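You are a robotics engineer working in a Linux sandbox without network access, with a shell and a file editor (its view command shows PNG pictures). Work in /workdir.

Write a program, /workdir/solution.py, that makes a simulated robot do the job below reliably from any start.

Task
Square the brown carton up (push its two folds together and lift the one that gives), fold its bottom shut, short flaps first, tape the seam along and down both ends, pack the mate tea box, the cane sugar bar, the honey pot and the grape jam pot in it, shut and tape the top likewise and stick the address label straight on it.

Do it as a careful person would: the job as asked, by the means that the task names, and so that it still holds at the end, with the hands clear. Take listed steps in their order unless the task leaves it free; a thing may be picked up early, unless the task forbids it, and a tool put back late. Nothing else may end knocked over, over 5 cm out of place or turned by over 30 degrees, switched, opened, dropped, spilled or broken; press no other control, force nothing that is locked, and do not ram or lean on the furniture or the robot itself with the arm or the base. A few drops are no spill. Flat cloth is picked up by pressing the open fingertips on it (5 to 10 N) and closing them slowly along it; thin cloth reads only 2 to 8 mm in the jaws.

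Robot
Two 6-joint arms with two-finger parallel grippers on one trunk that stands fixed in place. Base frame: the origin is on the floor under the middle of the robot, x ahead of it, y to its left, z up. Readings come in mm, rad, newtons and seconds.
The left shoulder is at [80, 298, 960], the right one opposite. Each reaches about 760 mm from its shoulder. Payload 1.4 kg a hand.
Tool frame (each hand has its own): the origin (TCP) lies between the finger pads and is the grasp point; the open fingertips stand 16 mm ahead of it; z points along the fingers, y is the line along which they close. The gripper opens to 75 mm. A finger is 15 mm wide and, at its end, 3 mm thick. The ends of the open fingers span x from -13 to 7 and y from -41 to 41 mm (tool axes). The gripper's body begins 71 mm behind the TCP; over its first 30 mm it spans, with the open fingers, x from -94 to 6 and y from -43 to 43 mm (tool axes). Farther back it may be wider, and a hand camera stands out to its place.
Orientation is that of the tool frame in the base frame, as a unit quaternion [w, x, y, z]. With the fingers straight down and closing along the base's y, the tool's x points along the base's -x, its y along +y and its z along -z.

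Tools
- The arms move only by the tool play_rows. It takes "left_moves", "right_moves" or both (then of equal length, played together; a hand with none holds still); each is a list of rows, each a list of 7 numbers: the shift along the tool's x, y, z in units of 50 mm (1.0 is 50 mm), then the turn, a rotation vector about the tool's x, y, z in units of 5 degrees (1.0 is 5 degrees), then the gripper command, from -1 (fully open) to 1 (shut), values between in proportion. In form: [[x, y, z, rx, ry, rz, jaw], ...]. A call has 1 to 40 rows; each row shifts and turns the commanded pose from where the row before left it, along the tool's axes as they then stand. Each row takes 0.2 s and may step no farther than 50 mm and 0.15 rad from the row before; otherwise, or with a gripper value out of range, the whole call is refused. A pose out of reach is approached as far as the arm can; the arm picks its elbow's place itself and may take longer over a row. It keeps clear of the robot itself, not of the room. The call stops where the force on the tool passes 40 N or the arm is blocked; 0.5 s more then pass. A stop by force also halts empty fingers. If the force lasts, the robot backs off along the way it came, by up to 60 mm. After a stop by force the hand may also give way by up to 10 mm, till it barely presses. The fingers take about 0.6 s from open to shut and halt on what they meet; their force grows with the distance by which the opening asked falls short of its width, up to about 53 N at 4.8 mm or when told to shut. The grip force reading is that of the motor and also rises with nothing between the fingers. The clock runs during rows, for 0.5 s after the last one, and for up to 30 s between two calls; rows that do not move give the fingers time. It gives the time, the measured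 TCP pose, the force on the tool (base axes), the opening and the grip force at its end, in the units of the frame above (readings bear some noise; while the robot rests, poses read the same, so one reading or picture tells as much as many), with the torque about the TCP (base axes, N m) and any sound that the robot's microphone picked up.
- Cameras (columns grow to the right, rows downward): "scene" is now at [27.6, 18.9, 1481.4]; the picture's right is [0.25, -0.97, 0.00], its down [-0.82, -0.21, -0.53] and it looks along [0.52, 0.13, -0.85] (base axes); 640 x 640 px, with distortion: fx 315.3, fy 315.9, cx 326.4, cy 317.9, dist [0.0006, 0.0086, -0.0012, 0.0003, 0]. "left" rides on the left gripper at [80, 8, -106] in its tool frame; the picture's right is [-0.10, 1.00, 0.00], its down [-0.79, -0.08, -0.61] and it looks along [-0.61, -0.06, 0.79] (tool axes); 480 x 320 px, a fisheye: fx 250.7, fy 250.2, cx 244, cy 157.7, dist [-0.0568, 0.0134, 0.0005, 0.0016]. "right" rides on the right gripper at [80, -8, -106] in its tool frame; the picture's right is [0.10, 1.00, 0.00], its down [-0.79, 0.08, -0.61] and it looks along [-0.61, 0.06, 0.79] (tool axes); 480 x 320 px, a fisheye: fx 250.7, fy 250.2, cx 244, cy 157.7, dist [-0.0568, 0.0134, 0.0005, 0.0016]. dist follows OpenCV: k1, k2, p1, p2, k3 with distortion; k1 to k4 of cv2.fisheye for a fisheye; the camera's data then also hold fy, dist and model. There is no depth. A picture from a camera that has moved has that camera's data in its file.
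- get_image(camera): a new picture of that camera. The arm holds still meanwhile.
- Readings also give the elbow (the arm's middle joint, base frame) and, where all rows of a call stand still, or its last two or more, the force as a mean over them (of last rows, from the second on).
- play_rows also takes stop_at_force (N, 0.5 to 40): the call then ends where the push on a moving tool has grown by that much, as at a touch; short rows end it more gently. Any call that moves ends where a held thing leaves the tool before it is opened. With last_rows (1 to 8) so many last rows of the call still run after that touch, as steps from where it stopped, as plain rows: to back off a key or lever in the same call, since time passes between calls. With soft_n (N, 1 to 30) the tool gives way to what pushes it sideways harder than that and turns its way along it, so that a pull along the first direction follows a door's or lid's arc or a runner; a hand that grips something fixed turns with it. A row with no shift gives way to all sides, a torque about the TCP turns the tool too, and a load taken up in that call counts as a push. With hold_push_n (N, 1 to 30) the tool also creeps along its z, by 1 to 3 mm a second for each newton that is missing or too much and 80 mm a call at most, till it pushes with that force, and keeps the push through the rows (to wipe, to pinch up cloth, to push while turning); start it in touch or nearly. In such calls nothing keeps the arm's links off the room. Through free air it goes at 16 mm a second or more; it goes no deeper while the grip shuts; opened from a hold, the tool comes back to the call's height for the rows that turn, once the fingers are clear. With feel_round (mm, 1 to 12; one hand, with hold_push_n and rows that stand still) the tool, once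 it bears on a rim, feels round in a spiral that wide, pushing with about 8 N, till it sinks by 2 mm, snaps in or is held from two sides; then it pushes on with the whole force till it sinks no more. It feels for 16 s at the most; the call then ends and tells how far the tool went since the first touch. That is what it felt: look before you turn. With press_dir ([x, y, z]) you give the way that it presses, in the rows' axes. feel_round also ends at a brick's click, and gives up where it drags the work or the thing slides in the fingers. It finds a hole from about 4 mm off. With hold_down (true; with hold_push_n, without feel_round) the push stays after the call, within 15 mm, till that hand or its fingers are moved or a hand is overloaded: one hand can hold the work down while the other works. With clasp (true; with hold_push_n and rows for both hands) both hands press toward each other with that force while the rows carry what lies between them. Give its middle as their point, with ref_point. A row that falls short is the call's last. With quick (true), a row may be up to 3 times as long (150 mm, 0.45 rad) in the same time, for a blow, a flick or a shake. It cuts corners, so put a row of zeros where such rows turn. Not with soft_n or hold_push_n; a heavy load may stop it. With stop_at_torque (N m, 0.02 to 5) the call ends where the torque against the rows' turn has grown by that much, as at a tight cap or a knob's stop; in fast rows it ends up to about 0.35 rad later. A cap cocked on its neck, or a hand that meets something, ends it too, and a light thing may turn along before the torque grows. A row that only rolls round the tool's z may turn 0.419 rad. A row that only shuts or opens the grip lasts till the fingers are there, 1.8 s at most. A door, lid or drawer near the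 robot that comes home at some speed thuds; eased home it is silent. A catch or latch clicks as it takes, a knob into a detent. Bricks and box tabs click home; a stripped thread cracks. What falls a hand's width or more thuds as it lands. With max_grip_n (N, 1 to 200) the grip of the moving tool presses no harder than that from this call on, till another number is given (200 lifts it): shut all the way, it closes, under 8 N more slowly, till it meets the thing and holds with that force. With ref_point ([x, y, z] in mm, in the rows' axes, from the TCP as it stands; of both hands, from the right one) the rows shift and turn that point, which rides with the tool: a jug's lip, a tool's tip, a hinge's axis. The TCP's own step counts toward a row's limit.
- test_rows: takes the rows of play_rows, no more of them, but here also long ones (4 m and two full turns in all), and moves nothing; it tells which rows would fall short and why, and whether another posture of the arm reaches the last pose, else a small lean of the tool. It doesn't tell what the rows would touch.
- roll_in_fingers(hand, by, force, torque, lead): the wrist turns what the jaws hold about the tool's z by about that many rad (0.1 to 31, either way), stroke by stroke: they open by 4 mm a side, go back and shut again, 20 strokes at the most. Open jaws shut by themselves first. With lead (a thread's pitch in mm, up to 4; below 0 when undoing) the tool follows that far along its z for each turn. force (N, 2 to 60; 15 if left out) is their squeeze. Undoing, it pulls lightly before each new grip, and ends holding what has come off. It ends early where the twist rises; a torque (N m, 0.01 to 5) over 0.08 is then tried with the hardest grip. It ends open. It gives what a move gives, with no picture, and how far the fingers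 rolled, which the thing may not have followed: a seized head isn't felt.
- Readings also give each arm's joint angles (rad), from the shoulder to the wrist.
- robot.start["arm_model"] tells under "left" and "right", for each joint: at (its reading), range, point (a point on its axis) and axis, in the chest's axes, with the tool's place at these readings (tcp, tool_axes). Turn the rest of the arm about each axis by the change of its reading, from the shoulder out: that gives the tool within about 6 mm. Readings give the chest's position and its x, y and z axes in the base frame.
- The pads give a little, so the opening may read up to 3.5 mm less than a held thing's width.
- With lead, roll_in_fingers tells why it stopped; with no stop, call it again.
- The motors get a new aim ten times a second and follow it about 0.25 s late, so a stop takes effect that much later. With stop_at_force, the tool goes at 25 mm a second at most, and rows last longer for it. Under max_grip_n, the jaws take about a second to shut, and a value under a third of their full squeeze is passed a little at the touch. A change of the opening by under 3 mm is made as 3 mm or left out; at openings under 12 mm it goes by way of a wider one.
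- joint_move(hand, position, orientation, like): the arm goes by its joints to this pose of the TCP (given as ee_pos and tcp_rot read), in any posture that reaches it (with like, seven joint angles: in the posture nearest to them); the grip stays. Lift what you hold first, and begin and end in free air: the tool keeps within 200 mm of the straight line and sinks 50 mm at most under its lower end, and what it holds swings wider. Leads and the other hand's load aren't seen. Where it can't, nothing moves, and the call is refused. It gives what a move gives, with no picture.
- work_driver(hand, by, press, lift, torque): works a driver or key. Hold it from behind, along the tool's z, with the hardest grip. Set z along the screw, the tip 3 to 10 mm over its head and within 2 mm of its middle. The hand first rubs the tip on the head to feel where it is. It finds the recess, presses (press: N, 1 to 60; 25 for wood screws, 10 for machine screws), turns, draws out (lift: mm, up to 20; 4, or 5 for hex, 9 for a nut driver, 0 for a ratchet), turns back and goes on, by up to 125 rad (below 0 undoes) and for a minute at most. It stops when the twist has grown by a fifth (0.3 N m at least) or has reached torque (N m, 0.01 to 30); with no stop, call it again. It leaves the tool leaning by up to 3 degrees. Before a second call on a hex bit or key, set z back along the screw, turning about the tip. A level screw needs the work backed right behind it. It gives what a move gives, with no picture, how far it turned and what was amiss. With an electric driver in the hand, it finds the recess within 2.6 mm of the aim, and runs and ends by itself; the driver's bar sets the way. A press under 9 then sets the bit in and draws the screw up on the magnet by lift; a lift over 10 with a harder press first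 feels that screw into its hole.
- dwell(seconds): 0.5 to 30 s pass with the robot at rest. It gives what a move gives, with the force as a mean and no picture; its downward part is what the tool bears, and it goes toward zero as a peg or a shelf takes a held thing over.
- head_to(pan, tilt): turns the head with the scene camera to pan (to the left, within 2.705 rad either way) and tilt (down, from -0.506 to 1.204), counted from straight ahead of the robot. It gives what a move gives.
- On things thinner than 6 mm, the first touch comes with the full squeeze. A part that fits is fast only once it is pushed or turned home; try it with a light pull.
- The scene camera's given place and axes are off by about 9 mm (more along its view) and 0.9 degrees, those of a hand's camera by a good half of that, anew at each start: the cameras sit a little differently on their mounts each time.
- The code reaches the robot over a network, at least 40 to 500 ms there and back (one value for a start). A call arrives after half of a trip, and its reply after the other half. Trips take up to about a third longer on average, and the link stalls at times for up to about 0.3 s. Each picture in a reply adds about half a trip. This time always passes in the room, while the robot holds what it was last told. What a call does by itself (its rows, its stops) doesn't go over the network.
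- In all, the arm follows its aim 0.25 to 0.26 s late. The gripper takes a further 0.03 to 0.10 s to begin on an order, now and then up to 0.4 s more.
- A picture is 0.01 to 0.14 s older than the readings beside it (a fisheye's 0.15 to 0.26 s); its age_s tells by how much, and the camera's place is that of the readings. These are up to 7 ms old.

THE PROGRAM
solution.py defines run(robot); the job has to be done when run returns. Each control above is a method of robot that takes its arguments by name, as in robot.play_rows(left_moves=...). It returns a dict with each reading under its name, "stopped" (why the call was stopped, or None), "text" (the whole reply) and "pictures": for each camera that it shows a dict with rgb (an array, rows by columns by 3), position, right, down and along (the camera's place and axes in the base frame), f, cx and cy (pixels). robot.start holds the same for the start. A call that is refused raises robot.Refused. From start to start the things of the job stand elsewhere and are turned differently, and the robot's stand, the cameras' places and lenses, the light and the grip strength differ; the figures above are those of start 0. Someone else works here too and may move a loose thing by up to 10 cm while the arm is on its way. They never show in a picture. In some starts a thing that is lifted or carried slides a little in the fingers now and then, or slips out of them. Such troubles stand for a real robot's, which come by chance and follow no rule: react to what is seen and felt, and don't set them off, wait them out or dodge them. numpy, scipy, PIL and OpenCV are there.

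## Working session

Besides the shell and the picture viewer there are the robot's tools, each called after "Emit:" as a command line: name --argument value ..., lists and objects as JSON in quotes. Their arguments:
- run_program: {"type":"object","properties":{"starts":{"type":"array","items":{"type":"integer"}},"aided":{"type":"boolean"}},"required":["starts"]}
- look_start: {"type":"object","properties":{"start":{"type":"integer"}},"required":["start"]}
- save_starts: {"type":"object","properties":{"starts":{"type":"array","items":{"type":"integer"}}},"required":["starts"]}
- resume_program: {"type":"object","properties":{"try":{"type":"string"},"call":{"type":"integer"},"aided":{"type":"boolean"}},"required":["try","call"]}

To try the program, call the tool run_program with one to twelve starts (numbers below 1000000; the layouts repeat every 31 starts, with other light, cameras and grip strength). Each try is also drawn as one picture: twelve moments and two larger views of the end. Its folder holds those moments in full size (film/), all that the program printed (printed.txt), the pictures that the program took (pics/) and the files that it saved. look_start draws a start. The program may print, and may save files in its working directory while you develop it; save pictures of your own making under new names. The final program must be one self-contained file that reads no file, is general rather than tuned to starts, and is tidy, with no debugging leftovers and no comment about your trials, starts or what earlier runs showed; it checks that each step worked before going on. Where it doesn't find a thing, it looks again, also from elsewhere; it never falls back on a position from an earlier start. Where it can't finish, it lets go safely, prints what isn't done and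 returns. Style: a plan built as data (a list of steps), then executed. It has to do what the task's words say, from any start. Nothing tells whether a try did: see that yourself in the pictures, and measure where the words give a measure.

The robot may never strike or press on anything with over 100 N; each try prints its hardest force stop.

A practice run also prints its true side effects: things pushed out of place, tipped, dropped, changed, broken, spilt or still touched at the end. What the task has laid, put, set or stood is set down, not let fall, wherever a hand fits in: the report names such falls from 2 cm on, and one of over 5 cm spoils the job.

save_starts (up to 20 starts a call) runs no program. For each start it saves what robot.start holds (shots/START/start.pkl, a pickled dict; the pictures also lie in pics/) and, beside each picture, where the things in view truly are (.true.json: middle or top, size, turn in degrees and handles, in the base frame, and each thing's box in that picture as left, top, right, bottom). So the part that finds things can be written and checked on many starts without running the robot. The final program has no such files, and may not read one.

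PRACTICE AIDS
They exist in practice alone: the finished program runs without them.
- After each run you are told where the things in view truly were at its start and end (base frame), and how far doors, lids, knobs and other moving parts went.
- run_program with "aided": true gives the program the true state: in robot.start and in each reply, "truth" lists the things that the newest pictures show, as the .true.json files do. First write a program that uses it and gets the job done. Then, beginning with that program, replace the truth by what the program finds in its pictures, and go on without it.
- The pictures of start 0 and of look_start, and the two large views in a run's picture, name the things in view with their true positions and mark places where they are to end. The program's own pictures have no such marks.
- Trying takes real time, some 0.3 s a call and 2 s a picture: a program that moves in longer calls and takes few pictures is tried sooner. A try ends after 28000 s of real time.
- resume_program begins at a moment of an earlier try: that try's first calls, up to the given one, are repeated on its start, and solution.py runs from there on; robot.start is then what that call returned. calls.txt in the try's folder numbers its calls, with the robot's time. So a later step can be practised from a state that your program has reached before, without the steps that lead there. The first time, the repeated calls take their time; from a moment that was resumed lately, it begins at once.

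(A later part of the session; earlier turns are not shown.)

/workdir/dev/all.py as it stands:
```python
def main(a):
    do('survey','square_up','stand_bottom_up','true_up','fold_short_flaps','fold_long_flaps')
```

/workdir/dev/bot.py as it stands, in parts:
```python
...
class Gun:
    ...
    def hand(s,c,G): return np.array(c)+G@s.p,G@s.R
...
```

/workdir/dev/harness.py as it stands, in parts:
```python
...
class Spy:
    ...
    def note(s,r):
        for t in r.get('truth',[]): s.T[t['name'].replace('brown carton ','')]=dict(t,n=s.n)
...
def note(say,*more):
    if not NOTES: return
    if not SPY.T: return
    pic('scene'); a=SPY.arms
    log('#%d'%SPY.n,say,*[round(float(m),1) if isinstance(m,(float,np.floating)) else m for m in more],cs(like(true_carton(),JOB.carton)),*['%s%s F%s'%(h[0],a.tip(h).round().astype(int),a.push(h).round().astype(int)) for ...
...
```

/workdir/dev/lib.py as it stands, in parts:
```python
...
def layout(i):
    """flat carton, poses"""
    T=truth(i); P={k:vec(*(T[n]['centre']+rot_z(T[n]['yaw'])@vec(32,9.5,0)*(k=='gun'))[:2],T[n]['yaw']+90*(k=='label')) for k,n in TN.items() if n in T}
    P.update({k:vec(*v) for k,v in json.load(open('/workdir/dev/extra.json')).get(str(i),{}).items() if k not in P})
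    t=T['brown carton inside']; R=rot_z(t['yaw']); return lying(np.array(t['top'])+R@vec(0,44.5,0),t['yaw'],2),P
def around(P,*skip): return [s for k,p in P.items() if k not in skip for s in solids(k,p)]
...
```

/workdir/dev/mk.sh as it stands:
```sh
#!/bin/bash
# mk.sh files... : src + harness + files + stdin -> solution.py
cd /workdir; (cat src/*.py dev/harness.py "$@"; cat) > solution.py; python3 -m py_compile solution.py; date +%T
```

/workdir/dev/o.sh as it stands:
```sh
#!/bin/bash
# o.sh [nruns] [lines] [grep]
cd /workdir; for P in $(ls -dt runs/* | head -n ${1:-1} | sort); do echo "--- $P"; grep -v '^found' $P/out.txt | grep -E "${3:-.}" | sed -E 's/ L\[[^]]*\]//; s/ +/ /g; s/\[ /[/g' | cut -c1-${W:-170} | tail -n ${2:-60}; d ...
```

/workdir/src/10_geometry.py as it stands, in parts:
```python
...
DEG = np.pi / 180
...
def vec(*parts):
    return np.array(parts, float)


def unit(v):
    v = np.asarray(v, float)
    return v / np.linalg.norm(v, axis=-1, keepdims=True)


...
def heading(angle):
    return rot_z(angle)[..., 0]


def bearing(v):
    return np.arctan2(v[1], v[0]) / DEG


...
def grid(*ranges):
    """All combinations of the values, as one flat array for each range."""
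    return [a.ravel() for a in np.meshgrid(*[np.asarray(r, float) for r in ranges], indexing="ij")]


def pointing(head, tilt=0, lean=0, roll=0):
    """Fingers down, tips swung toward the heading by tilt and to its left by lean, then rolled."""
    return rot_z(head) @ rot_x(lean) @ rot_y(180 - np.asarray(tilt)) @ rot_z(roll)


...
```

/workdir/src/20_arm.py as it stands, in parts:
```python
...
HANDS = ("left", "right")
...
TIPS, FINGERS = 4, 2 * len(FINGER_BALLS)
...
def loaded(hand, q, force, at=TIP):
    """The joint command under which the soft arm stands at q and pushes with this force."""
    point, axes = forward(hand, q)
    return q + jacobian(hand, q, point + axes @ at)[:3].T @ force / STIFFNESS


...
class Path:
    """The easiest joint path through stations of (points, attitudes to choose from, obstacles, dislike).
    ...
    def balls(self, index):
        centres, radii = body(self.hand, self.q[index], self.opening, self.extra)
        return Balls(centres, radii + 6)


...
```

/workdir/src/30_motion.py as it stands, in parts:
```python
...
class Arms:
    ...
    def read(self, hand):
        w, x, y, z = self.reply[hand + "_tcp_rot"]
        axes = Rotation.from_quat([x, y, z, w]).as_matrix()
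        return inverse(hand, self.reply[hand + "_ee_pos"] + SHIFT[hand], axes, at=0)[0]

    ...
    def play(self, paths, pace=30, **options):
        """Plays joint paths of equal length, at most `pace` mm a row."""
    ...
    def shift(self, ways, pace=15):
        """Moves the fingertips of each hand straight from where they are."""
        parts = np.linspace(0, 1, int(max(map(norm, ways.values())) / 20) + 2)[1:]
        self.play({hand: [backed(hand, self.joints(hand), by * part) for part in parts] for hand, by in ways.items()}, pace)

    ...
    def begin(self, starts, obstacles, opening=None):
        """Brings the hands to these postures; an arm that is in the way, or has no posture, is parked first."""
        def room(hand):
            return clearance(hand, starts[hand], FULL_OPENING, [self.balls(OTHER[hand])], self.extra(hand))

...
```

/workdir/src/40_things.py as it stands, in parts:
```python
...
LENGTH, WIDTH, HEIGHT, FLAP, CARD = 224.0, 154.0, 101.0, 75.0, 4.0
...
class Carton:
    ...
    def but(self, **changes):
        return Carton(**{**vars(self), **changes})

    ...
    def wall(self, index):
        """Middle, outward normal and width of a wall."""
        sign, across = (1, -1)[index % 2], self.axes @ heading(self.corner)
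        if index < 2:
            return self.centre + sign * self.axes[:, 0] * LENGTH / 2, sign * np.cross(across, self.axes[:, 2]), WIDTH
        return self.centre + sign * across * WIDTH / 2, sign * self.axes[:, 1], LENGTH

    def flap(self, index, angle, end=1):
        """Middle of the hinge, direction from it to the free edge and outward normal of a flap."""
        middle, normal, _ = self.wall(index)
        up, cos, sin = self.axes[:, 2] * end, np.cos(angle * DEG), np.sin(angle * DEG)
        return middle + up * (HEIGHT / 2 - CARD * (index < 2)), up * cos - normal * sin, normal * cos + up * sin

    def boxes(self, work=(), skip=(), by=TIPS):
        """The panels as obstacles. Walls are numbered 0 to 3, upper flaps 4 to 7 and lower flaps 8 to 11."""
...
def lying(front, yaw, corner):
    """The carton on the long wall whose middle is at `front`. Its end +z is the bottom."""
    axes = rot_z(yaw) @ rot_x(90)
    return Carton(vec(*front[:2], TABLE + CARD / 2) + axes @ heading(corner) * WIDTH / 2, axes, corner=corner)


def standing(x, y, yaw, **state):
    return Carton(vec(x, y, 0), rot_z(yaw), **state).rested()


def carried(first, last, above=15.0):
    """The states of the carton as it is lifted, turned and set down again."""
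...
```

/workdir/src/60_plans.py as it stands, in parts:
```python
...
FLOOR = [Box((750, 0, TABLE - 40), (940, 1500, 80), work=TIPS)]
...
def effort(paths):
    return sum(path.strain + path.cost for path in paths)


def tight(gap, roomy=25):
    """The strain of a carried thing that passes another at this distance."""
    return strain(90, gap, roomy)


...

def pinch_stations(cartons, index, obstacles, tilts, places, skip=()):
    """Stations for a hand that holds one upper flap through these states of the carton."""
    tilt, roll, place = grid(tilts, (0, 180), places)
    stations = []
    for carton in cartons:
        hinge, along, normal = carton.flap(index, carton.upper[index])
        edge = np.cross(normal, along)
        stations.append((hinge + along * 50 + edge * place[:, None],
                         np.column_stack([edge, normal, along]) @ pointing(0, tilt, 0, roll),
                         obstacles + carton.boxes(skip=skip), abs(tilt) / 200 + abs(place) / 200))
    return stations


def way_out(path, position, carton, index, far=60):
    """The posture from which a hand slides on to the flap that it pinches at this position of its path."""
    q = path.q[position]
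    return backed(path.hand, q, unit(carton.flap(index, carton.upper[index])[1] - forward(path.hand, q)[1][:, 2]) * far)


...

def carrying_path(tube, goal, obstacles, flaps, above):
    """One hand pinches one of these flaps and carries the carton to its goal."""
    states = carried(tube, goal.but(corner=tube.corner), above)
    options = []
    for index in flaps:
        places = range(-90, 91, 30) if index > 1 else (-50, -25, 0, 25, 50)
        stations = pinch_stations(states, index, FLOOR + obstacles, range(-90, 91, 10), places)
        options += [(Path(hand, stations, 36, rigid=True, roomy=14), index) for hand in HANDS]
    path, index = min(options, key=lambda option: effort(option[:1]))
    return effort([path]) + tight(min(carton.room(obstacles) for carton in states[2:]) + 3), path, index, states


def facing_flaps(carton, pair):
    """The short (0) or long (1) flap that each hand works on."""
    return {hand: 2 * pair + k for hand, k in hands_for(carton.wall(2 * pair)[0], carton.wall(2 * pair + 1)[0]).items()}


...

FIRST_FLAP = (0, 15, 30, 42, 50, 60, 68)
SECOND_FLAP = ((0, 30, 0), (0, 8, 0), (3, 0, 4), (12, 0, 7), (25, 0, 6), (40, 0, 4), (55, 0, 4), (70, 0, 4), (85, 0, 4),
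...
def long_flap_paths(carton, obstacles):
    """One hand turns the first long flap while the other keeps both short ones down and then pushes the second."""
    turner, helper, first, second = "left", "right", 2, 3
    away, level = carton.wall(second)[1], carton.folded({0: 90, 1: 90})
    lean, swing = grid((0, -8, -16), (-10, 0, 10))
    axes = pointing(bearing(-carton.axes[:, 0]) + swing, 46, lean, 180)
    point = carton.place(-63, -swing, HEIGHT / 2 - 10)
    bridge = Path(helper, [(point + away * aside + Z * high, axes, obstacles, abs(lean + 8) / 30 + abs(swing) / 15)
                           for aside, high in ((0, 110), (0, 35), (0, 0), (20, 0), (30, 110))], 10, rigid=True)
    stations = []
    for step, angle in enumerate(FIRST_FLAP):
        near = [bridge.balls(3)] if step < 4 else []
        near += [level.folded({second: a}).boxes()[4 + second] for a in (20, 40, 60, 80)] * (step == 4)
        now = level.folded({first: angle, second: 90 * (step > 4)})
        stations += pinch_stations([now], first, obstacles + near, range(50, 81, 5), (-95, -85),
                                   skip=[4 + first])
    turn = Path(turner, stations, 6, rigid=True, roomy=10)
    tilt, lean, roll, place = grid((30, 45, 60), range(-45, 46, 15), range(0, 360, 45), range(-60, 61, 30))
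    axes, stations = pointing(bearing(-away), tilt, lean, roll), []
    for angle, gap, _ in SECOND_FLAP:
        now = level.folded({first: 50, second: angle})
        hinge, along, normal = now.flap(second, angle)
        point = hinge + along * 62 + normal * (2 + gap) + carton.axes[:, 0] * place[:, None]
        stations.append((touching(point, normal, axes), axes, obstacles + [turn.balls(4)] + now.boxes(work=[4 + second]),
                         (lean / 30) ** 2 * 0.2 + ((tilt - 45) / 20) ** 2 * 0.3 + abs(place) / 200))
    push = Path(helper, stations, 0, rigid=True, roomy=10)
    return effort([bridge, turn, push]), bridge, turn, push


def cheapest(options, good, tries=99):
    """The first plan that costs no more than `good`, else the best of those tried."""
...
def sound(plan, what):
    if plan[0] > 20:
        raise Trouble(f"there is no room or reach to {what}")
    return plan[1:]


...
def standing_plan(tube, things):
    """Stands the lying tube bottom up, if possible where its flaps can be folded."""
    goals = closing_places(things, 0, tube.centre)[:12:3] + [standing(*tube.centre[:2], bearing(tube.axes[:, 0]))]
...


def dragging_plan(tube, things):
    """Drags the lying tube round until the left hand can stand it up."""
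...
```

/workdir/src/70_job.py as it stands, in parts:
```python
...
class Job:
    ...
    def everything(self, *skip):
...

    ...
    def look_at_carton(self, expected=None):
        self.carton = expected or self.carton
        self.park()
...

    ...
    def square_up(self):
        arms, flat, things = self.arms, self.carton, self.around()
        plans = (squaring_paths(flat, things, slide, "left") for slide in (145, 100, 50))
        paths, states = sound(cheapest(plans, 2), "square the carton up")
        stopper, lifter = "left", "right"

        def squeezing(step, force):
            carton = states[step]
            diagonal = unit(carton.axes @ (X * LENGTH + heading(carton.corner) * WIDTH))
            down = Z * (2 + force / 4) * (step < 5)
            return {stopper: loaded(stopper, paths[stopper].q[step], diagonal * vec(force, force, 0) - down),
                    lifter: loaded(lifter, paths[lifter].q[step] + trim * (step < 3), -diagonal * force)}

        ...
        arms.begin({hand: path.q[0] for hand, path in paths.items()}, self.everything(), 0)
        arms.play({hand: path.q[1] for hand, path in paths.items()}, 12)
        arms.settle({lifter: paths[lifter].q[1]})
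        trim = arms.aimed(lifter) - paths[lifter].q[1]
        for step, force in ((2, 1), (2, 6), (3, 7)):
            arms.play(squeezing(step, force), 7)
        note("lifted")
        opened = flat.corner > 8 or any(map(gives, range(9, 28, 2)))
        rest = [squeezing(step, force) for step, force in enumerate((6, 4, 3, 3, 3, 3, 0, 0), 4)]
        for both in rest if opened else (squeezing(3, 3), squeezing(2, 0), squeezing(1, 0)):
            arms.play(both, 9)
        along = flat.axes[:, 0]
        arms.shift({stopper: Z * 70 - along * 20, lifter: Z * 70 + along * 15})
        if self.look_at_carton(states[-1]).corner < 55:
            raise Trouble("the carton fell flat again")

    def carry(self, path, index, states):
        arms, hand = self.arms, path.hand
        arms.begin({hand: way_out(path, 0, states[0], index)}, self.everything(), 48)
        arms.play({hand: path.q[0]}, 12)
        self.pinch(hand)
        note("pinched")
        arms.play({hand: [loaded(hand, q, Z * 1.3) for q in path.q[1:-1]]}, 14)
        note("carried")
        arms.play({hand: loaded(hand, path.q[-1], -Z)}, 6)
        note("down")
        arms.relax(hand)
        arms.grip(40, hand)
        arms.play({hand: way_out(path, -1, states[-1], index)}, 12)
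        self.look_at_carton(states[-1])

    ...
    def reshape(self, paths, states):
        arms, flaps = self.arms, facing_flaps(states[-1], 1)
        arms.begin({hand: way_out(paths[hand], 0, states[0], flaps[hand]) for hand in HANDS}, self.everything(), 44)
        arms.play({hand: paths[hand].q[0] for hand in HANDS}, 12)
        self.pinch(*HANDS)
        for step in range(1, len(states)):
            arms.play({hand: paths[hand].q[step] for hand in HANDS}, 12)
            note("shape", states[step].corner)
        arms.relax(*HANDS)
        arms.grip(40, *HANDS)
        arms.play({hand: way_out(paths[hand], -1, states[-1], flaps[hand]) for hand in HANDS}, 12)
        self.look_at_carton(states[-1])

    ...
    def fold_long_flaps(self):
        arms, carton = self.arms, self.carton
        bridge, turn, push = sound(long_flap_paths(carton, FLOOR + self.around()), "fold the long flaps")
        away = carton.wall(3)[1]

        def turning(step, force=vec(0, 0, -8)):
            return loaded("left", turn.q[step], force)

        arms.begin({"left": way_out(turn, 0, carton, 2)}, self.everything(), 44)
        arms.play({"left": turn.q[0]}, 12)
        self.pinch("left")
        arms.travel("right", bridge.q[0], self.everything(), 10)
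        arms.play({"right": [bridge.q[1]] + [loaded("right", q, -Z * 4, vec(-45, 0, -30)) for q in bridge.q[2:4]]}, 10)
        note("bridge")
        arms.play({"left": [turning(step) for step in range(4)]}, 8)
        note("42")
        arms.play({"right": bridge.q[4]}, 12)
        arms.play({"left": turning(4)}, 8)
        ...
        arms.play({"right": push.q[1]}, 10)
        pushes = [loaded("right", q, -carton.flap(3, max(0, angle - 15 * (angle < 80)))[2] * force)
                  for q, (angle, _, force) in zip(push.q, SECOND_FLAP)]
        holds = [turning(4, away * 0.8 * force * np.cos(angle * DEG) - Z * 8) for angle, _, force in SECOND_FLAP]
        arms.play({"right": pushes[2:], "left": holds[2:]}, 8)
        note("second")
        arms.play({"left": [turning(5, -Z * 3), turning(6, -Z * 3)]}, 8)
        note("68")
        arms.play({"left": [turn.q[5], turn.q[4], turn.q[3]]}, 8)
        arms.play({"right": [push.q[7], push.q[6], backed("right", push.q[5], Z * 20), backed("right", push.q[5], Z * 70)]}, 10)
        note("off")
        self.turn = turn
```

View /workdir/v/a.png

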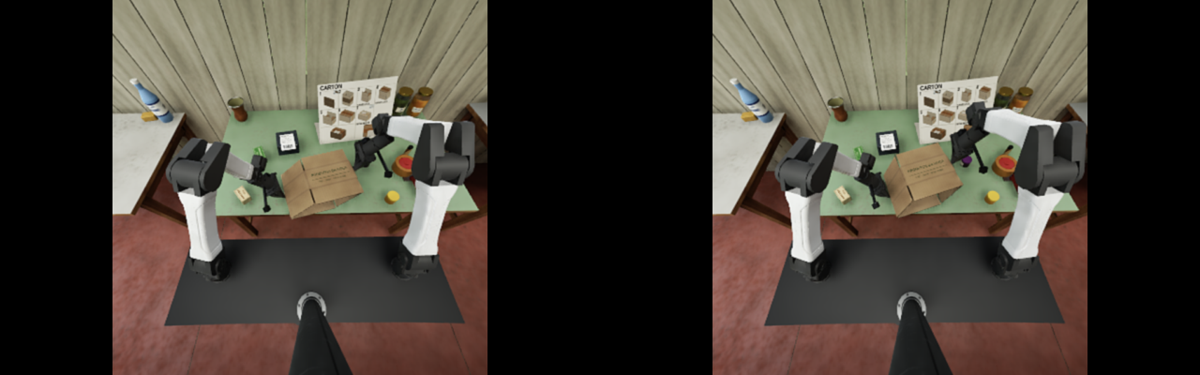

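```bash
cd /workdir; cat dev/sq.py; python3 - <<'EOF'
import re
p='src/60_plans.py'; s=open(p).read()
a=s.index('def pinch_stations'); b=s.index('def carrying_path')
s=s[:a]+'''def pinch_station(carton, index, obstacles, tilts, places, away=0, skip=()):
    """The station of a hand that pinches an upper flap, or that stands `away` from it, ready to slide on."""
    tilt, roll, place = grid(tilts, (0, 180), places)
    hinge, along, normal = carton.flap(index, carton.upper[index])
    edge = np.cross(normal, along)
    axes = np.column_stack([edge, normal, along]) @ pointing(0, tilt, 0, roll)
    return (hinge + along * 50 + edge * place[:, None] + unit(along - axes[:, :, 2]) * away, axes,
            obstacles + carton.boxes(skip=skip), abs(tilt) / 200 + abs(place) / 200)


def pinch_stations(cartons, index, obstacles, tilts, places):
    """Stations for a hand that slides on to an upper flap, holds it through these states and slides off it."""
    return [pinch_station(carton, index, obstacles, tilts, places, away)
            for carton, away in [(cartons[0], 52)] + [(carton, 0) for carton in cartons] + [(cartons[-1], 52)]]


SQUARING = (2, 2, 2, 24, 45, 62, 76, 90, 106, 85, 65, 50)


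def squaring_paths(flat, obstacles):
    """The left hand stops the first fold while the right one lifts the second and pushes it over."""
    front, along, yaw = flat.wall(3)[0], flat.axes[:, 0], bearing(flat.axes[:, 0])
    states = [lying(front, yaw, corner) for corner in np.maximum(SQUARING, flat.corner)]
    lean, roll, more = grid(range(-45, 46, 15), (90, 270), (-20, -10, 0, 10))
    dislike = abs(lean) / 100 + abs(more) / 20
    options = []
    for offset in (0, -30, 30):
        stations = {hand: [] for hand in HANDS}
        for step, carton in enumerate(states):
            gap, high = {0: (12, 75), 1: (12, 0), len(states) - 1: (22, 12)}.get(step, (0, 0))
            aside, lower = carton.axes[:, 2] * offset + Z * high, 14 * min(1, carton.corner / 90) ** 2
            first = front - along * (LENGTH / 2 + gap + 3) + aside
            second = carton.wall(0)[0] + carton.axes @ heading(carton.corner) * (WIDTH / 2 - lower) + aside + Z
            second += along * (gap + max(0, lower * np.cos(carton.corner * DEG)))
            panels = lying(front, yaw, min(carton.corner, 85)).boxes(work=range(12), by=FINGERS)
            stations["left"].append((first, pointing(yaw, 34 + more, lean, roll), FLOOR + obstacles + panels, dislike))
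            stations["right"].append((second, pointing(yaw + 180, 30 - carton.corner / 12 + more, lean, roll),
                                      FLOOR + obstacles + carton.boxes(work=range(12), by=FINGERS), dislike))
        paths = {"left": Path("left", stations["left"], roomy=14, rigid=True)}
        paths["right"] = Path("right", [(point, axes, near + [paths["left"].balls(2)], dislike)
                                        for point, axes, near, dislike in stations["right"]], roomy=14)
        options.append((effort(paths.values()) + abs(offset) / 100, paths))
    return *min(options, key=lambda option: option[0]), states


'''+s[b:]
s=s.replace('''    stations = []
    for step, angle in enumerate(FIRST_FLAP):''','''    stations = []
    for step, angle in enumerate(FIRST_FLAP, -1):''')
s=s.replace('''        stations += pinch_stations([now], first, obstacles + near, range(50, 81, 5), (-95, -85),
                                   skip=[4 + first])''','''        stations.append(pinch_station(now, first, obstacles + near, range(50, 81, 5), (-95, -85), 52 * (step < 0), [4 + first]))''')
s=s.replace('FIRST_FLAP = (0, 15,','FIRST_FLAP = (0, 0, 15,').replace('turn.balls(4)','turn.balls(5)')
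open(p,'w').write(s)
p='src/70_job.py'; s=open(p).read()
s=s.replace('''        plans = (squaring_paths(flat, things, slide, "left") for slide in (145, 100, 50))
        paths, states = sound(cheapest(plans, 2), "square the carton up")
''','''        paths, states = sound(squaring_paths(flat, things), "square the carton up")
''')
s=s.replace("down = Z * (2 + force / 4) * (step < 5)","down = Z * (2 + force / 4)")
s=s.replace("(6, 4, 3, 3, 3, 3, 0, 0), 4)","(6, 5, 4, 4, 4, 1, 0, 0), 4)")
s=s.replace('''        arms.shift({stopper: Z * 70 - along * 20, lifter: Z * 70 + along * 15})
        if self.look_at_carton(states[-1]).corner < 55:''','''        note("left alone")
        arms.shift({stopper: Z * 70 - along * 20, lifter: Z * 70 + along * 15})
        if self.look_at_carton(states[-1]).corner < 35:''')
s=s.replace('''        arms.begin({hand: way_out(path, 0, states[0], index)}, self.everything(), 48)
        arms.play({hand: path.q[0]}, 12)''','''        arms.begin({hand: path.q[0]}, self.everything(), 48)
        arms.play({hand: path.q[1]}, 12)''')
s=s.replace("for q in path.q[1:-1]]}, 14)","for q in path.q[2:-2]]}, 14)").replace("loaded(hand, path.q[-1], -Z)","loaded(hand, path.q[-2], -Z)")
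s=s.replace("arms.play({hand: way_out(path, -1, states[-1], index)}, 12)","arms.play({hand: path.q[-1]}, 12)")
s=s.replace("def carry(self, path, index, states)","def carry(self, path, states)")
s=s.replace('''        arms, flaps = self.arms, facing_flaps(states[-1], 1)
        arms.begin({hand: way_out(paths[hand], 0, states[0], flaps[hand]) for hand in HANDS}, self.everything(), 44)
        arms.play({hand: paths[hand].q[0] for hand in HANDS}, 12)''','''        arms = self.arms
        arms.begin({hand: paths[hand].q[0] for hand in HANDS}, self.everything(), 44)
        arms.play({hand: paths[hand].q[1] for hand in HANDS}, 12)''')
s=s.replace("arms.play({hand: paths[hand].q[step] for hand in HANDS}, 12)","arms.play({hand: paths[hand].q[step + 1] for hand in HANDS}, 12)")
s=s.replace("arms.play({hand: way_out(paths[hand], -1, states[-1], flaps[hand]) for hand in HANDS}, 12)","arms.play({hand: paths[hand].q[-1] for hand in HANDS}, 12)")
s=s.replace('return loaded("left", turn.q[step], force)','return loaded("left", turn.q[step + 1], force)')
s=s.replace('''        arms.begin({"left": way_out(turn, 0, carton, 2)}, self.everything(), 44)
        arms.play({"left": turn.q[0]}, 12)''','''        arms.begin({"left": turn.q[0]}, self.everything(), 44)
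        arms.play({"left": turn.q[1]}, 12)''')
s=s.replace("[turn.q[5], turn.q[4], turn.q[3]]","[turn.q[6], turn.q[5], turn.q[4]]")
open(p,'w').write(s)
p='src/60_plans.py'; s=open(p).read()
s=s.replace('''        options += [(Path(hand, stations, 36, rigid=True, roomy=14), index) for hand in HANDS]
    path, index = min(options, key=lambda option: effort(option[:1]))
    return effort([path]) + tight(min(carton.room(obstacles) for carton in states[2:]) + 3), path, index, states''','''        options += [Path(hand, stations, 36, rigid=True, roomy=14) for hand in HANDS]
    path = min(options, key=lambda option: effort([option]))
    return effort([path]) + tight(min(carton.room(obstacles) for carton in states[2:]) + 3), path, states''')
open(p,'w').write(s)
EOF
cat > dev/sq.py <<'EOF'
from lib import *
import sys
from multiprocessing import Pool
def f(i):
    flat,P=layout(i); th=around(P); t=time.time()
    c,paths,states=squaring_paths(flat,th); o='%2d yaw %4.0f at %s sq %.1f (%.1f %.1f)'%(i,bearing(flat.axes[:,0]),flat.centre[:2].round().astype(int),c,paths['left'].strain,paths['right'].strain)
    tube=lying(flat.wall(3)[0],bearing(flat.axes[:,0]),50)
    p=standing_plan(tube,th); o+=' stand %.1f %s'%(p[0],p[1].hand[0])
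    if p[0]>3.5:
        d=dragging_plan(tube,th); p=standing_plan(d[2][-1],th); o+=' drag %.1f %s stand %.1f'%(d[0],d[1].hand[0],p[0])
    up=p[2][-1]; o+=' ->%s %.0f'%(up.centre[:2].round().astype(int),bearing(up.axes[:,0]))
    return o+' t%.0f'%(time.time()-t)
with Pool(2) as p:
    for o in p.imap(f,[int(a) for a in sys.argv[1:]] or range(31)): print(o,flush=True)
EOF
cd dev; OMP_NUM_THREADS=1 python3 sq.py
```

```text
def main(a):
    def trial(stilt,ltilt,lz,up,sz=0,roll=(90,270),off=0):
        flat=JOB.look_at_carton(JOB.carton); yaw=bearing(flat.axes[:,0]); along=flat.axes[:,0]; front=flat.wall(3)[0]; th=FLOOR+JOB.around()
        lean,rl=grid(range(-30,31,10),roll); dis=abs(lean)/20
        p1=vec(*front[:2],742+sz)-along*113+flat.axes[:,2]*off; p2=vec(*front[:2],lz)+along*263+flat.axes[:,2]*off; p3=p1+rot_z(yaw)@rot_y(-np.degrees(up/370))@rot_z(-yaw)@(p2-p1)
        L=Path('left',[(p,pointing(yaw,stilt,lean,rl),th,dis) for p in (p1-along*15+Z*70,p1-along*15,p1)],rigid=True)
        R=Path('right',[(p,pointing(yaw+180,ltilt,lean,rl),th,dis) for p in (p2+along*12+Z*70,p2+along*12,p2,p3)],rigid=True)
        a.begin({'left':L.q[0],'right':R.q[0]},JOB.everything(),0)
        a.play({'left':L.q[1],'right':R.q[1]},12); a.settle({'right':R.q[1]}); d=a.aimed('right')-R.q[1]
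        a.play({'left':loaded('left',L.q[2],along*2-Z*2*(sz==0)),'right':loaded('right',R.q[2]+d,-along*1)},6)
        a.play({'left':loaded('left',L.q[2],along*6-Z*3*(sz==0)),'right':loaded('right',R.q[2]+d,-along*6)},6); z=a.tip('left')[2],a.tip('right')[2]
        u=unit(p3-p1); sp=[]
        for f in range(7,32,2):
            a.play({'left':loaded('left',L.q[2],along*f-Z*(2+f/5)*(sz==0)),'right':loaded('right',R.q[3],-u*f)},10); sp.append(norm(a.tip('left')-a.tip('right')))
            if len(sp)>1 and sp[-2]-sp[-1]>3.2: break
        pic('scene'); log('#%d'%SPY.n,(stilt,ltilt,lz,up,sz,roll[0],off),'strain %.0f %.0f z %.0f %.0f'%(L.strain,R.strain,*z),'f',f,np.diff(sp)[-3:],'corner %.0f'%like(true_carton(),flat).corner)
        a.play({'left':loaded('left',L.q[2],along*3-Z),'right':loaded('right',R.q[3],-u*3)},10)
        a.play({'left':L.q[2],'right':R.q[2]},8); a.play({'left':L.q[1],'right':R.q[1]},12); a.play({'left':L.q[0],'right':R.q[0]},20)
        top=[inverse('right',vec(*front[:2],z)+along*90,pointing(bearing(front-arm_base('right')),10))[0] for z in (850,750)]
        a.play({'right':[top[0],top[1],loaded('right',top[1],-Z*8),top[0]]},15)
    for c in CONF: trial(*c)
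 0 yaw  -98 at [449  81] sq 0.8 (0.2 0.0) stand 261.5 l drag 39.1 r stand 2.4 ->[460 -10] -72 t6
 1 yaw  -93 at [433 -88] sq 4.1 (1.9 0.1) stand 238.7 l drag 41.2 r stand 79.4 ->[500 -40] -72 t6
 2 yaw  -66 at [440  19] sq 4.0 (1.9 0.0) stand 169.0 l drag 6.7 r stand 2.7 ->[460 -10] -64 t13
 3 yaw -108 at [464  11] sq 58.5 (33.0 0.0) stand 250.7 r drag 3.7 r stand 2.7 ->[460 -10] -64 t6
 4 yaw -122 at [477 -95] sq 75.3 (42.4 0.1) stand 201.3 l drag 2.6 r stand 0.4 ->[500 -70] -64 t4
 5 yaw  -76 at [442 -75] sq 0.7 (0.2 0.0) stand 127.5 l drag 41.2 r stand 100.3 ->[460 -10] -64 t6
 6 yaw  -91 at [451  87] sq 28.2 (24.0 0.0) stand 328.5 r drag 50.9 r stand 78.2 ->[460  50] -64 t6
 7 yaw  -88 at [ 425 -103] sq 2.7 (1.2 0.4) stand 197.7 l drag 41.2 r stand 79.4 ->[500 -70] -72 t5
 8 yaw  -90 at [ 480 -132] sq 2.6 (1.0 0.0) stand 81.9 l drag 37.8 r stand 0.5 ->[460 -70] -64 t5
 9 yaw  -91 at [510 -21] sq 1.6 (0.4 0.4) stand 221.2 l drag 3.9 r stand 2.7 ->[460 -10] -64 t5
10 yaw  -89 at [518 -46] sq 5.1 (2.2 0.3) stand 163.4 l drag 2.6 r stand 0.7 ->[460 -10] -64 t5
11 yaw  -74 at [477 -45] sq 3.8 (1.9 0.0) stand 134.4 l drag 5.4 r stand 0.3 ->[460 -10] -64 t20
12 yaw  -70 at [504 -29] sq 4.7 (0.7 2.6) stand 79.1 l drag 24.0 r stand 37.8 ->[460 -10] -64 t8
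13 yaw    5 at [474 -36] sq 1534.7 (1.8 1052.8) stand 46.9 l drag 56.1 r stand 60.4 ->[480 -60] -55 t5
14 yaw  -77 at [492  32] sq 3.1 (0.9 0.4) stand 254.1 l drag 5.5 r stand 0.7 ->[460 -10] -72 t17
15 yaw  -89 at [446   6] sq 47.0 (33.7 0.3) stand 414.0 l drag 41.2 r stand 115.4 ->[460 -10] -72 t7
16 yaw  -84 at [508 -41] sq 0.6 (0.2 0.0) stand 176.9 l drag 2.1 r stand 0.6 ->[460 -10] -64 t8
17 yaw  -73 at [525  52] sq 3.3 (0.9 0.7) stand 158.1 r drag 1.7 r stand 0.7 ->[480  20] -64 t4
18 yaw  -99 at [444  95] sq 4.0 (1.9 0.0) stand 181.6 l drag 41.3 r stand 0.3 ->[500  20] -64 t7
19 yaw  -99 at [474  43] sq 28.0 (23.9 0.0) stand 319.3 l drag 2.9 r stand 1.1 ->[460 -10] -64 t4
20 yaw  -92 at [524 -18] sq 36.8 (28.3 0.4) stand 195.4 l drag 2.8 r stand 1.1 ->[460 -10] -64 t3
21 yaw  -80 at [ 444 -104] sq 1.6 (1.0 0.0) stand 127.3 l drag 41.2 r stand 100.3 ->[440 -40] -64 t6
22 yaw -119 at [496 -90] sq 47.2 (33.6 0.5) stand 130.2 l drag 28.2 r stand 37.8 ->[480 -40] -64 t7
23 yaw  -90 at [480  68] sq 3.0 (1.3 0.2) stand 280.4 r drag 32.7 r stand 0.2 ->[480  20] -64 t5
24 yaw  -94 at [483 -83] sq 1.4 (0.7 0.0) stand 171.2 l drag 4.3 r stand 0.4 ->[460 -10] -64 t12
25 yaw -108 at [487 -32] sq 4.9 (2.2 0.5) stand 241.1 l drag 2.7 r stand 0.7 ->[460 -10] -72 t4
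26 yaw  -92 at [405 113] sq 3.8 (1.9 0.1) stand 198.5 l drag 42.6 r stand 77.8 ->[460  80] -72 t7
27 yaw  -90 at [ 482 -117] sq 0.5 (0.2 0.0) stand 125.9 l drag 35.3 r stand 0.3 ->[500 -70] -64 t4
28 yaw  -81 at [520  -4] sq 1.2 (0.4 0.1) stand 206.4 l drag 2.0 r stand 1.1 ->[460 -10] -64 t5
29 yaw  -89 at [ 442 -116] sq 1.4 (0.5 0.1) stand 156.1 l drag 41.2 r stand 100.3 ->[440 -40] -64 t6
30 yaw  -84 at [418 -91] sq 1.0 (0.4 0.0) stand 192.7 l drag 41.2 r stand 100.3 ->[460 -10] -72 t4
```

```bash
cd /workdir/dev; cat > _t.py <<'EOF'
from lib import *
import sys
from multiprocessing import Pool
def test(corner,away,mix,x,y,yaw,hand,index):
    tube=lying(vec(x,y,0)-heading(yaw)*77,yaw,corner)
    goal=standing(460,-10,-68); states=carried(tube,goal.but(corner=corner),15)
    tilt,roll,place=grid(range(-90,91,10),(0,180),range(-90,91,30) if index>1 else (-50,-25,0,25,50))
    st=[]
    for c,aw in [(states[0],away)]+[(c,0) for c in states]:
        hinge,along,normal=c.flap(index,0); edge=np.cross(normal,along); axes=np.column_stack([edge,normal,along])@pointing(0,tilt,0,roll)
        st.append((hinge+along*55+edge*place[:,None]+unit(along*(1-mix)-axes[:,:,2]*mix)*aw,axes,FLOOR+c.boxes(),0))
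    p=Path(hand,st,36,rigid=True,roomy=14); k=p.picks[0]
    return '%5.1f(%3d,%3d,%3d)'%(p.strain,tilt[k],roll[k],place[k])
for x,y,yaw in((440,-80,-90),(480,0,-90),(450,80,-95),(500,0,-75),(520,-40,-60)):
  print(x,y,yaw)
  for corner in (50,80):
    print(corner,*[test(corner,40,.5,x,y,yaw,h,i) for h in HANDS for i in (0,1,2)],'|',test(corner,0,.5,x,y,yaw,'left',2))
EOF
OMP_NUM_THREADS=1 python3 _t.py
```

```text
440 -80 -90
50 611.9(-40,180,-50) 285.7(-10,  0,-50) 191.1( 60,  0, 90) 676.5( 20,  0, 50) 528.8(  0,180,-50) 410.7(-80,  0,-90) |  81.7( 90,  0, 90)
80 725.5(-20,  0, 50) 249.7(-10,  0,-50) 221.3( 50,  0, 90) 459.4( 10,180, 50) 383.5(-10,180,-50) 270.3(-80,  0,-90) | 133.7( 90,  0, 90)
480 0 -90
50 660.1(-30,180,-25) 364.1(-10,  0,  0) 228.9( 90,  0, 90) 403.7( 10,  0, 50) 459.1(  0,180,-50) 313.7(-70,  0,-90) | 139.8( 90,  0, 90)
80 708.3(-80,  0,  0) 369.5(-10,  0, 25) 257.5( 90,  0, 90) 418.6( 10,180, 50) 475.6( 10,  0,-50) 157.7(-90,180,-90) | 170.0( 90,  0, 90)
450 80 -95
50 796.6(  0,  0, 50) 501.8(-20,  0,-25) 256.9( 80,  0,-90) 464.9(  0,180, 50) 504.9(  0,180,-25) 313.7(-70,  0,-90) | 256.9( 80,  0,-90)
80 853.3(  0,  0, 50) 493.1(-20,  0, 25) 181.4( 70,  0,-60) 365.2(  0,180, 50) 492.0(-10,180,-50)  88.8(-90,180,-90) | 181.4( 70,  0,-60)
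500 0 -75
50 494.7(-40,180,-50) 285.7(-10,  0,-50) 116.2( 60,  0, 90) 528.7( 20,  0, 50) 477.2(  0,180,-50) 283.7(-70,  0,-90) |  81.3( 60,  0, 90)
80 581.2(-20,  0, 50) 212.5(-10,  0,-50) 188.3( 50,  0, 90) 422.6( 10,180, 50) 534.3( 10,  0,-50) 110.7(-90,180,-90) | 141.0( 90,  0, 90)
520 -40 -60
50 461.1(-70,180,  0) 261.4(-10,  0,-50)  34.9( 50,  0,  0) 413.7( 10,180, 50) 596.2(  0,180,-50) 319.6(-60,  0,-90) |   0.2( 50,  0,  0)
80 804.8(-40,180,-50) 194.3(-10,180,-50)  65.0( 40,  0,  0) 427.0( 10,180, 50) 573.1(  0,  0,-50) 301.3(-70,  0,-90) |  57.9( 40,  0,  0)
```

```bash
cd /workdir; dev/mk.sh dev/all.py </dev/null
```

```text
09:41:54
```

Emit:
run_program --starts '[16,10]' --aided true

```text
start 16: the program ran to its end; ended at 195 s after 70 calls; force stops 0; side effects: none; picture: runs/066_start16/film.png
truly, at the start (base frame, mm): mate tea box middle [393.0, 307.0, 761.0], turned 4.0 degrees; brown carton inside top [456.0, 31.0, 818.0], turned -84.0 degrees; cane sugar bar middle [452.0, 404.0, 758.0], turned -55.0 degrees; honey pot middle [343.0, -178.0, 763.0], turned -179.0 degrees; grape jam pot middle [435.0, -295.0, 763.0], turned -150.0 degrees; address label middle [664.0, 235.0, 815.0], turned -56.0 degrees; brown carton left bottom flap middle [412.0, 61.0, 748.0], turned to 0.0 degrees (shut 90.0, open 0.0); brown carton back bottom flap middle [429.0, -123.0, 751.0], turned to 0.0 degrees (shut 90.0, open 0.0); brown carton front bottom flap middle [412.0, 26.0, 742.0], turned to 0.0 degrees (shut 90.0, open 0.0); brown carton left wall middle [496.0, 70.0, 748.0], turned to 2.0 degrees (shut 90.0, open 0.0); brown carton back wall middle [517.0, -113.0, 751.0], turned to 178.0 degrees (shut 90.0, open 0.0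); brown carton left top flap middle [581.0, 80.0, 748.0], turned to 0.0 degrees (shut 90.0, open 0.0); brown carton front top flap middle [589.0, 45.0, 742.0], turned to 0.0 degrees (shut 90.0, open 0.0); brown carton back top flap middle [605.0, -103.0, 751.0], turned to 0.0 degrees (shut 90.0, open 0.0); label feeder middle [686.0, 250.0, 777.0], turned -56.0 degrees; red tape gun middle [504.0, -416.0, 769.0], turned 2.0 degrees
truly, at the end (base frame, mm): brown carton middle [481.0, 37.0, 742.0], turned -48.0 degrees; mate tea box middle [393.0, 307.0, 761.0], turned 4.0 degrees; brown carton inside top [448.0, 7.0, 818.0], turned -48.0 degrees; cane sugar bar middle [452.0, 404.0, 758.0], turned -55.0 degrees; honey pot middle [343.0, -178.0, 763.0], turned -179.0 degrees; grape jam pot middle [435.0, -295.0, 763.0], turned -150.0 degrees; address label middle [664.0, 235.0, 815.0], turned -56.0 degrees; brown carton back bottom flap middle [479.0, -94.0, 861.0], turned to 0.0 degrees (shut 90.0, open 0.0); brown carton right bottom flap middle [525.0, -138.0, 800.0], turned to -0.0 degrees (shut 90.0, open 0.0); brown carton left bottom flap middle [375.0, 26.0, 803.0], turned to 0.3 degrees (shut 90.0, open 0.0); brown carton front bottom flap middle [415.0, -23.0, 742.0], turned to 0.1 degrees (shut 90.0, open 0.0); brown carton back wall middle [545.0, -34.0, 861.0], turned to 129.5 degrees (shut 90.0, open 0.0); brown carton right wall middle [588.0, -81.0, 800.0], turned to 50.5 degrees (shut 90.0, open 0.0); brown carton left wall middle [438.0, 84.0, 803.0], turned to 50.5 degrees (shut 90.0, open 0.0); brown carton back top flap middle [611.0, 26.0, 861.0], turned to -0.0 degrees (shut 90.0, open 0.0); brown carton left top flap middle [501.0, 141.0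, 802.0], turned to 1.3 degrees (shut 90.0, open 0.0)
truly, parts that move: brown carton left bottom flap turns from 90 (shut) to 0 (open) degrees: 0 at the start, 0 to 1.5 on the way, 0.3 at the end; brown carton back bottom flap turns from 90 (shut) to 0 (open) degrees: 0 at the start, 0 to 0 on the way, 0 at the end; brown carton front bottom flap turns from 90 (shut) to 0 (open) degrees: 0 at the start, 0 to 0.1 on the way, 0.1 at the end; brown carton left wall turns from 90 (shut) to 0 (open) degrees: 2 at the start, 2 to 111.2 on the way, 50.5 at the end; brown carton back wall turns from 90 (shut) to 0 (open) degrees: 178 at the start, 68.8 to 178 on the way, 129.5 at the end; brown carton left top flap turns from 90 (shut) to 0 (open) degrees: 0 at the start, 0 to 6.2 on the way, 1.3 at the end; brown carton front top flap turns from 90 (shut) to 0 (open) degrees: 0 at the start, 0 to 0.2 on the way, 0.2 at the end; brown carton back top flap turns from 90 (shut) to 0 (open) degrees: 0 at the start, 0 to 0 on the way, -0 at the end
CRASH

start 10: the program ran to its end; ended at 119 s after 53 calls; force stops 0; side effects: none; picture: runs/066_start10/film.png
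truly, at the start (base frame, mm): brown carton middle [517.0, 30.0, 742.0], turned -89.0 degrees; mate tea box middle [491.0, 473.0, 761.0], turned 149.0 degrees; brown carton inside top [472.0, 30.0, 818.0], turned -89.0 degrees; cane sugar bar middle [453.0, 306.0, 758.0], turned -35.0 degrees; honey pot middle [399.0, -278.0, 763.0], turned -11.0 degrees; grape jam pot middle [507.0, -296.0, 763.0], turned 139.0 degrees; address label middle [599.0, 282.0, 815.0], turned -73.0 degrees; brown carton back bottom flap middle [430.0, -121.0, 751.0], turned to 0.0 degrees (shut 90.0, open 0.0); brown carton front bottom flap middle [428.0, 29.0, 742.0], turned to 0.0 degrees (shut 90.0, open 0.0); brown carton left bottom flap middle [431.0, 64.0, 748.0], turned to 0.0 degrees (shut 90.0, open 0.0); brown carton back wall middle [519.0, -120.0, 751.0], turned to 178.0 degrees (shut 90.0, open 0.0); brown carton left wall middle [516.0, 65.0, 748.0], turned to 2.0 degrees (shut 90.0, open 0.0); brown carton back top flap middle [608.0, -118.0, 751.0], turned to 0.0 degrees (shut 90.0, open 0.0); brown carton front top flap middle [605.0, 32.0, 742.0], turned to 0.0 degrees (shut 90.0, open 0.0); brown carton left top flap middle [601.0, 67.0, 748.0], turned to 0.0 degrees (shut 90.0, open 0.0)
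truly, at the end (base frame, mm): brown carton middle [515.0, 10.0, 742.0], turned -87.0 degrees; mate tea box middle [491.0, 473.0, 761.0], turned 149.0 degrees; brown carton inside top [470.0, 7.0, 818.0], turned -87.0 degrees; cane sugar bar middle [453.0, 306.0, 758.0], turned -35.0 degrees; honey pot middle [398.0, -279.0, 763.0], turned -11.0 degrees; grape jam pot middle [507.0, -296.0, 763.0], turned 139.0 degrees; address label middle [599.0, 282.0, 815.0], turned -73.0 degrees; red tape gun middle [504.0, -416.0, 769.0], turned 2.0 degrees; brown carton right bottom flap middle [440.0, -180.0, 744.0], turned to -0.0 degrees (shut 90.0, open 0.0); brown carton back bottom flap middle [434.0, -145.0, 751.0], turned to 0.0 degrees (shut 90.0, open 0.0)
truly, parts that move: brown carton back bottom flap turns from 90 (shut) to 0 (open) degrees: 0 at the start, 0 to 0 on the way, 0 at the end; brown carton front bottom flap turns from 90 (shut) to 0 (open) degrees: 0 at the start, 0 to 0 on the way, 0 at the end; brown carton left bottom flap turns from 90 (shut) to 0 (open) degrees: 0 at the start, 0 to 0 on the way, 0 at the end; brown carton back wall turns from 90 (shut) to 0 (open) degrees: 178 at the start, 178 to 178 on the way, 178 at the end; brown carton left wall turns from 90 (shut) to 0 (open) degrees: 2 at the start, 2 to 2 on the way, 2 at the end; brown carton back top flap turns from 90 (shut) to 0 (open) degrees: 0 at the start, 0 to 0 on the way, 0 at the end; brown carton front top flap turns from 90 (shut) to 0 (open) degrees: 0 at the start, 0 to 0 on the way, 0 at the end; brown carton left top flap turns from 90 (shut) to 0 (open) degrees: 0 at the start, 0 to 0 on the way, 0 at the end
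CRASH
```

```bash
cd /workdir; dev/o.sh 2 50
```

```text
--- runs/066_start10
calibrated 0.4928074045799731
== #31 survey done t=63 cpu 16
#39 lifted C[518 -59 747] yaw -87 up [-57 -3 0] corner 2 U[0 0 0 0] l[495 124 742] F[0 -1 -1] r[511 -185 807] F[0 -1 1] 
squeeze 9 13.1 810.0
#49 left alone C[519 -66 747] yaw -87 up [-57 -3 0] corner 2 U[0 0 0 0] l[501 168 743] F[0 1 0] r[523 -201 869] F[0 0 1] 
#53 LOOK 0.95 C[517 -67 741] yaw -87 up [-57 -3 0] corner 2 U[0 0 0 0] ERR [-2 -2 -5] 1 0 [0 0 0 0]
CRASH Trouble('the carton fell flat again') [('dev_run', 1598), ('main', 1604), ('do', 1590), ('square_up', 1392)]
--- runs/066_start16
calibrated 0.47677658828398345
== #31 survey done t=72 cpu 21
#39 lifted C[507 -33 773] yaw -83 up [-57 -7 0] corner 2 U[0 0 0 0] l[480 146 740] F[1 -5 -2] r[528 -212 798] F[-1 6 0] 
squeeze 9 0.6 799.0
squeeze 11 1.7 800.0
squeeze 13 1.8 801.0
squeeze 15 8.1 806.0
#52 left alone C[508 -19 802] yaw -83 up [-57 -7 0] corner 50 U[0 0 0 0] l[475 173 745] F[0 1 0] r[529 -194 870] F[0 0 0] 
#56 LOOK 0.97 C[507 -18 802] yaw -82 up [-57 -8 0] corner 51 U[0 0 0 0] ERR [-1 0 1] 1 0 [0 0 0 0]
== #56 square_up done t=140 cpu 4
#60 pinched C[508 -18 802] yaw -83 up [-57 -7 0] corner 51 U[0 1 0 0] r[397 64 821] F[1 1 -1] 
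#62 carried C[513 3 806] yaw -49 up [-43 -38 0] corner 53 U[0 2 0 0] r[377 7 827] F[-1 -2 2] 
#64 down C[513 2 803] yaw -48 up [-42 -39 0] corner 51 U[0 0 0 0] r[375 5 821] F[0 0 0] 
#69 LOOK 0.97 C[511 0 802] yaw -47 up [-42 -39 0] corner 51 U[0 0 0 0] ERR [-2 -1 0] 1 0 [0 -1 0 0]
#70 SHORT left row 32 (row 32: the arm would meet the robot's body; short by 8.0 mm and 0.0 rad)
CRASH Trouble('an arm was stopped on its way') [('carry', 1396), ('begin', 525), ('travel', 510), ('play', 460)]
```

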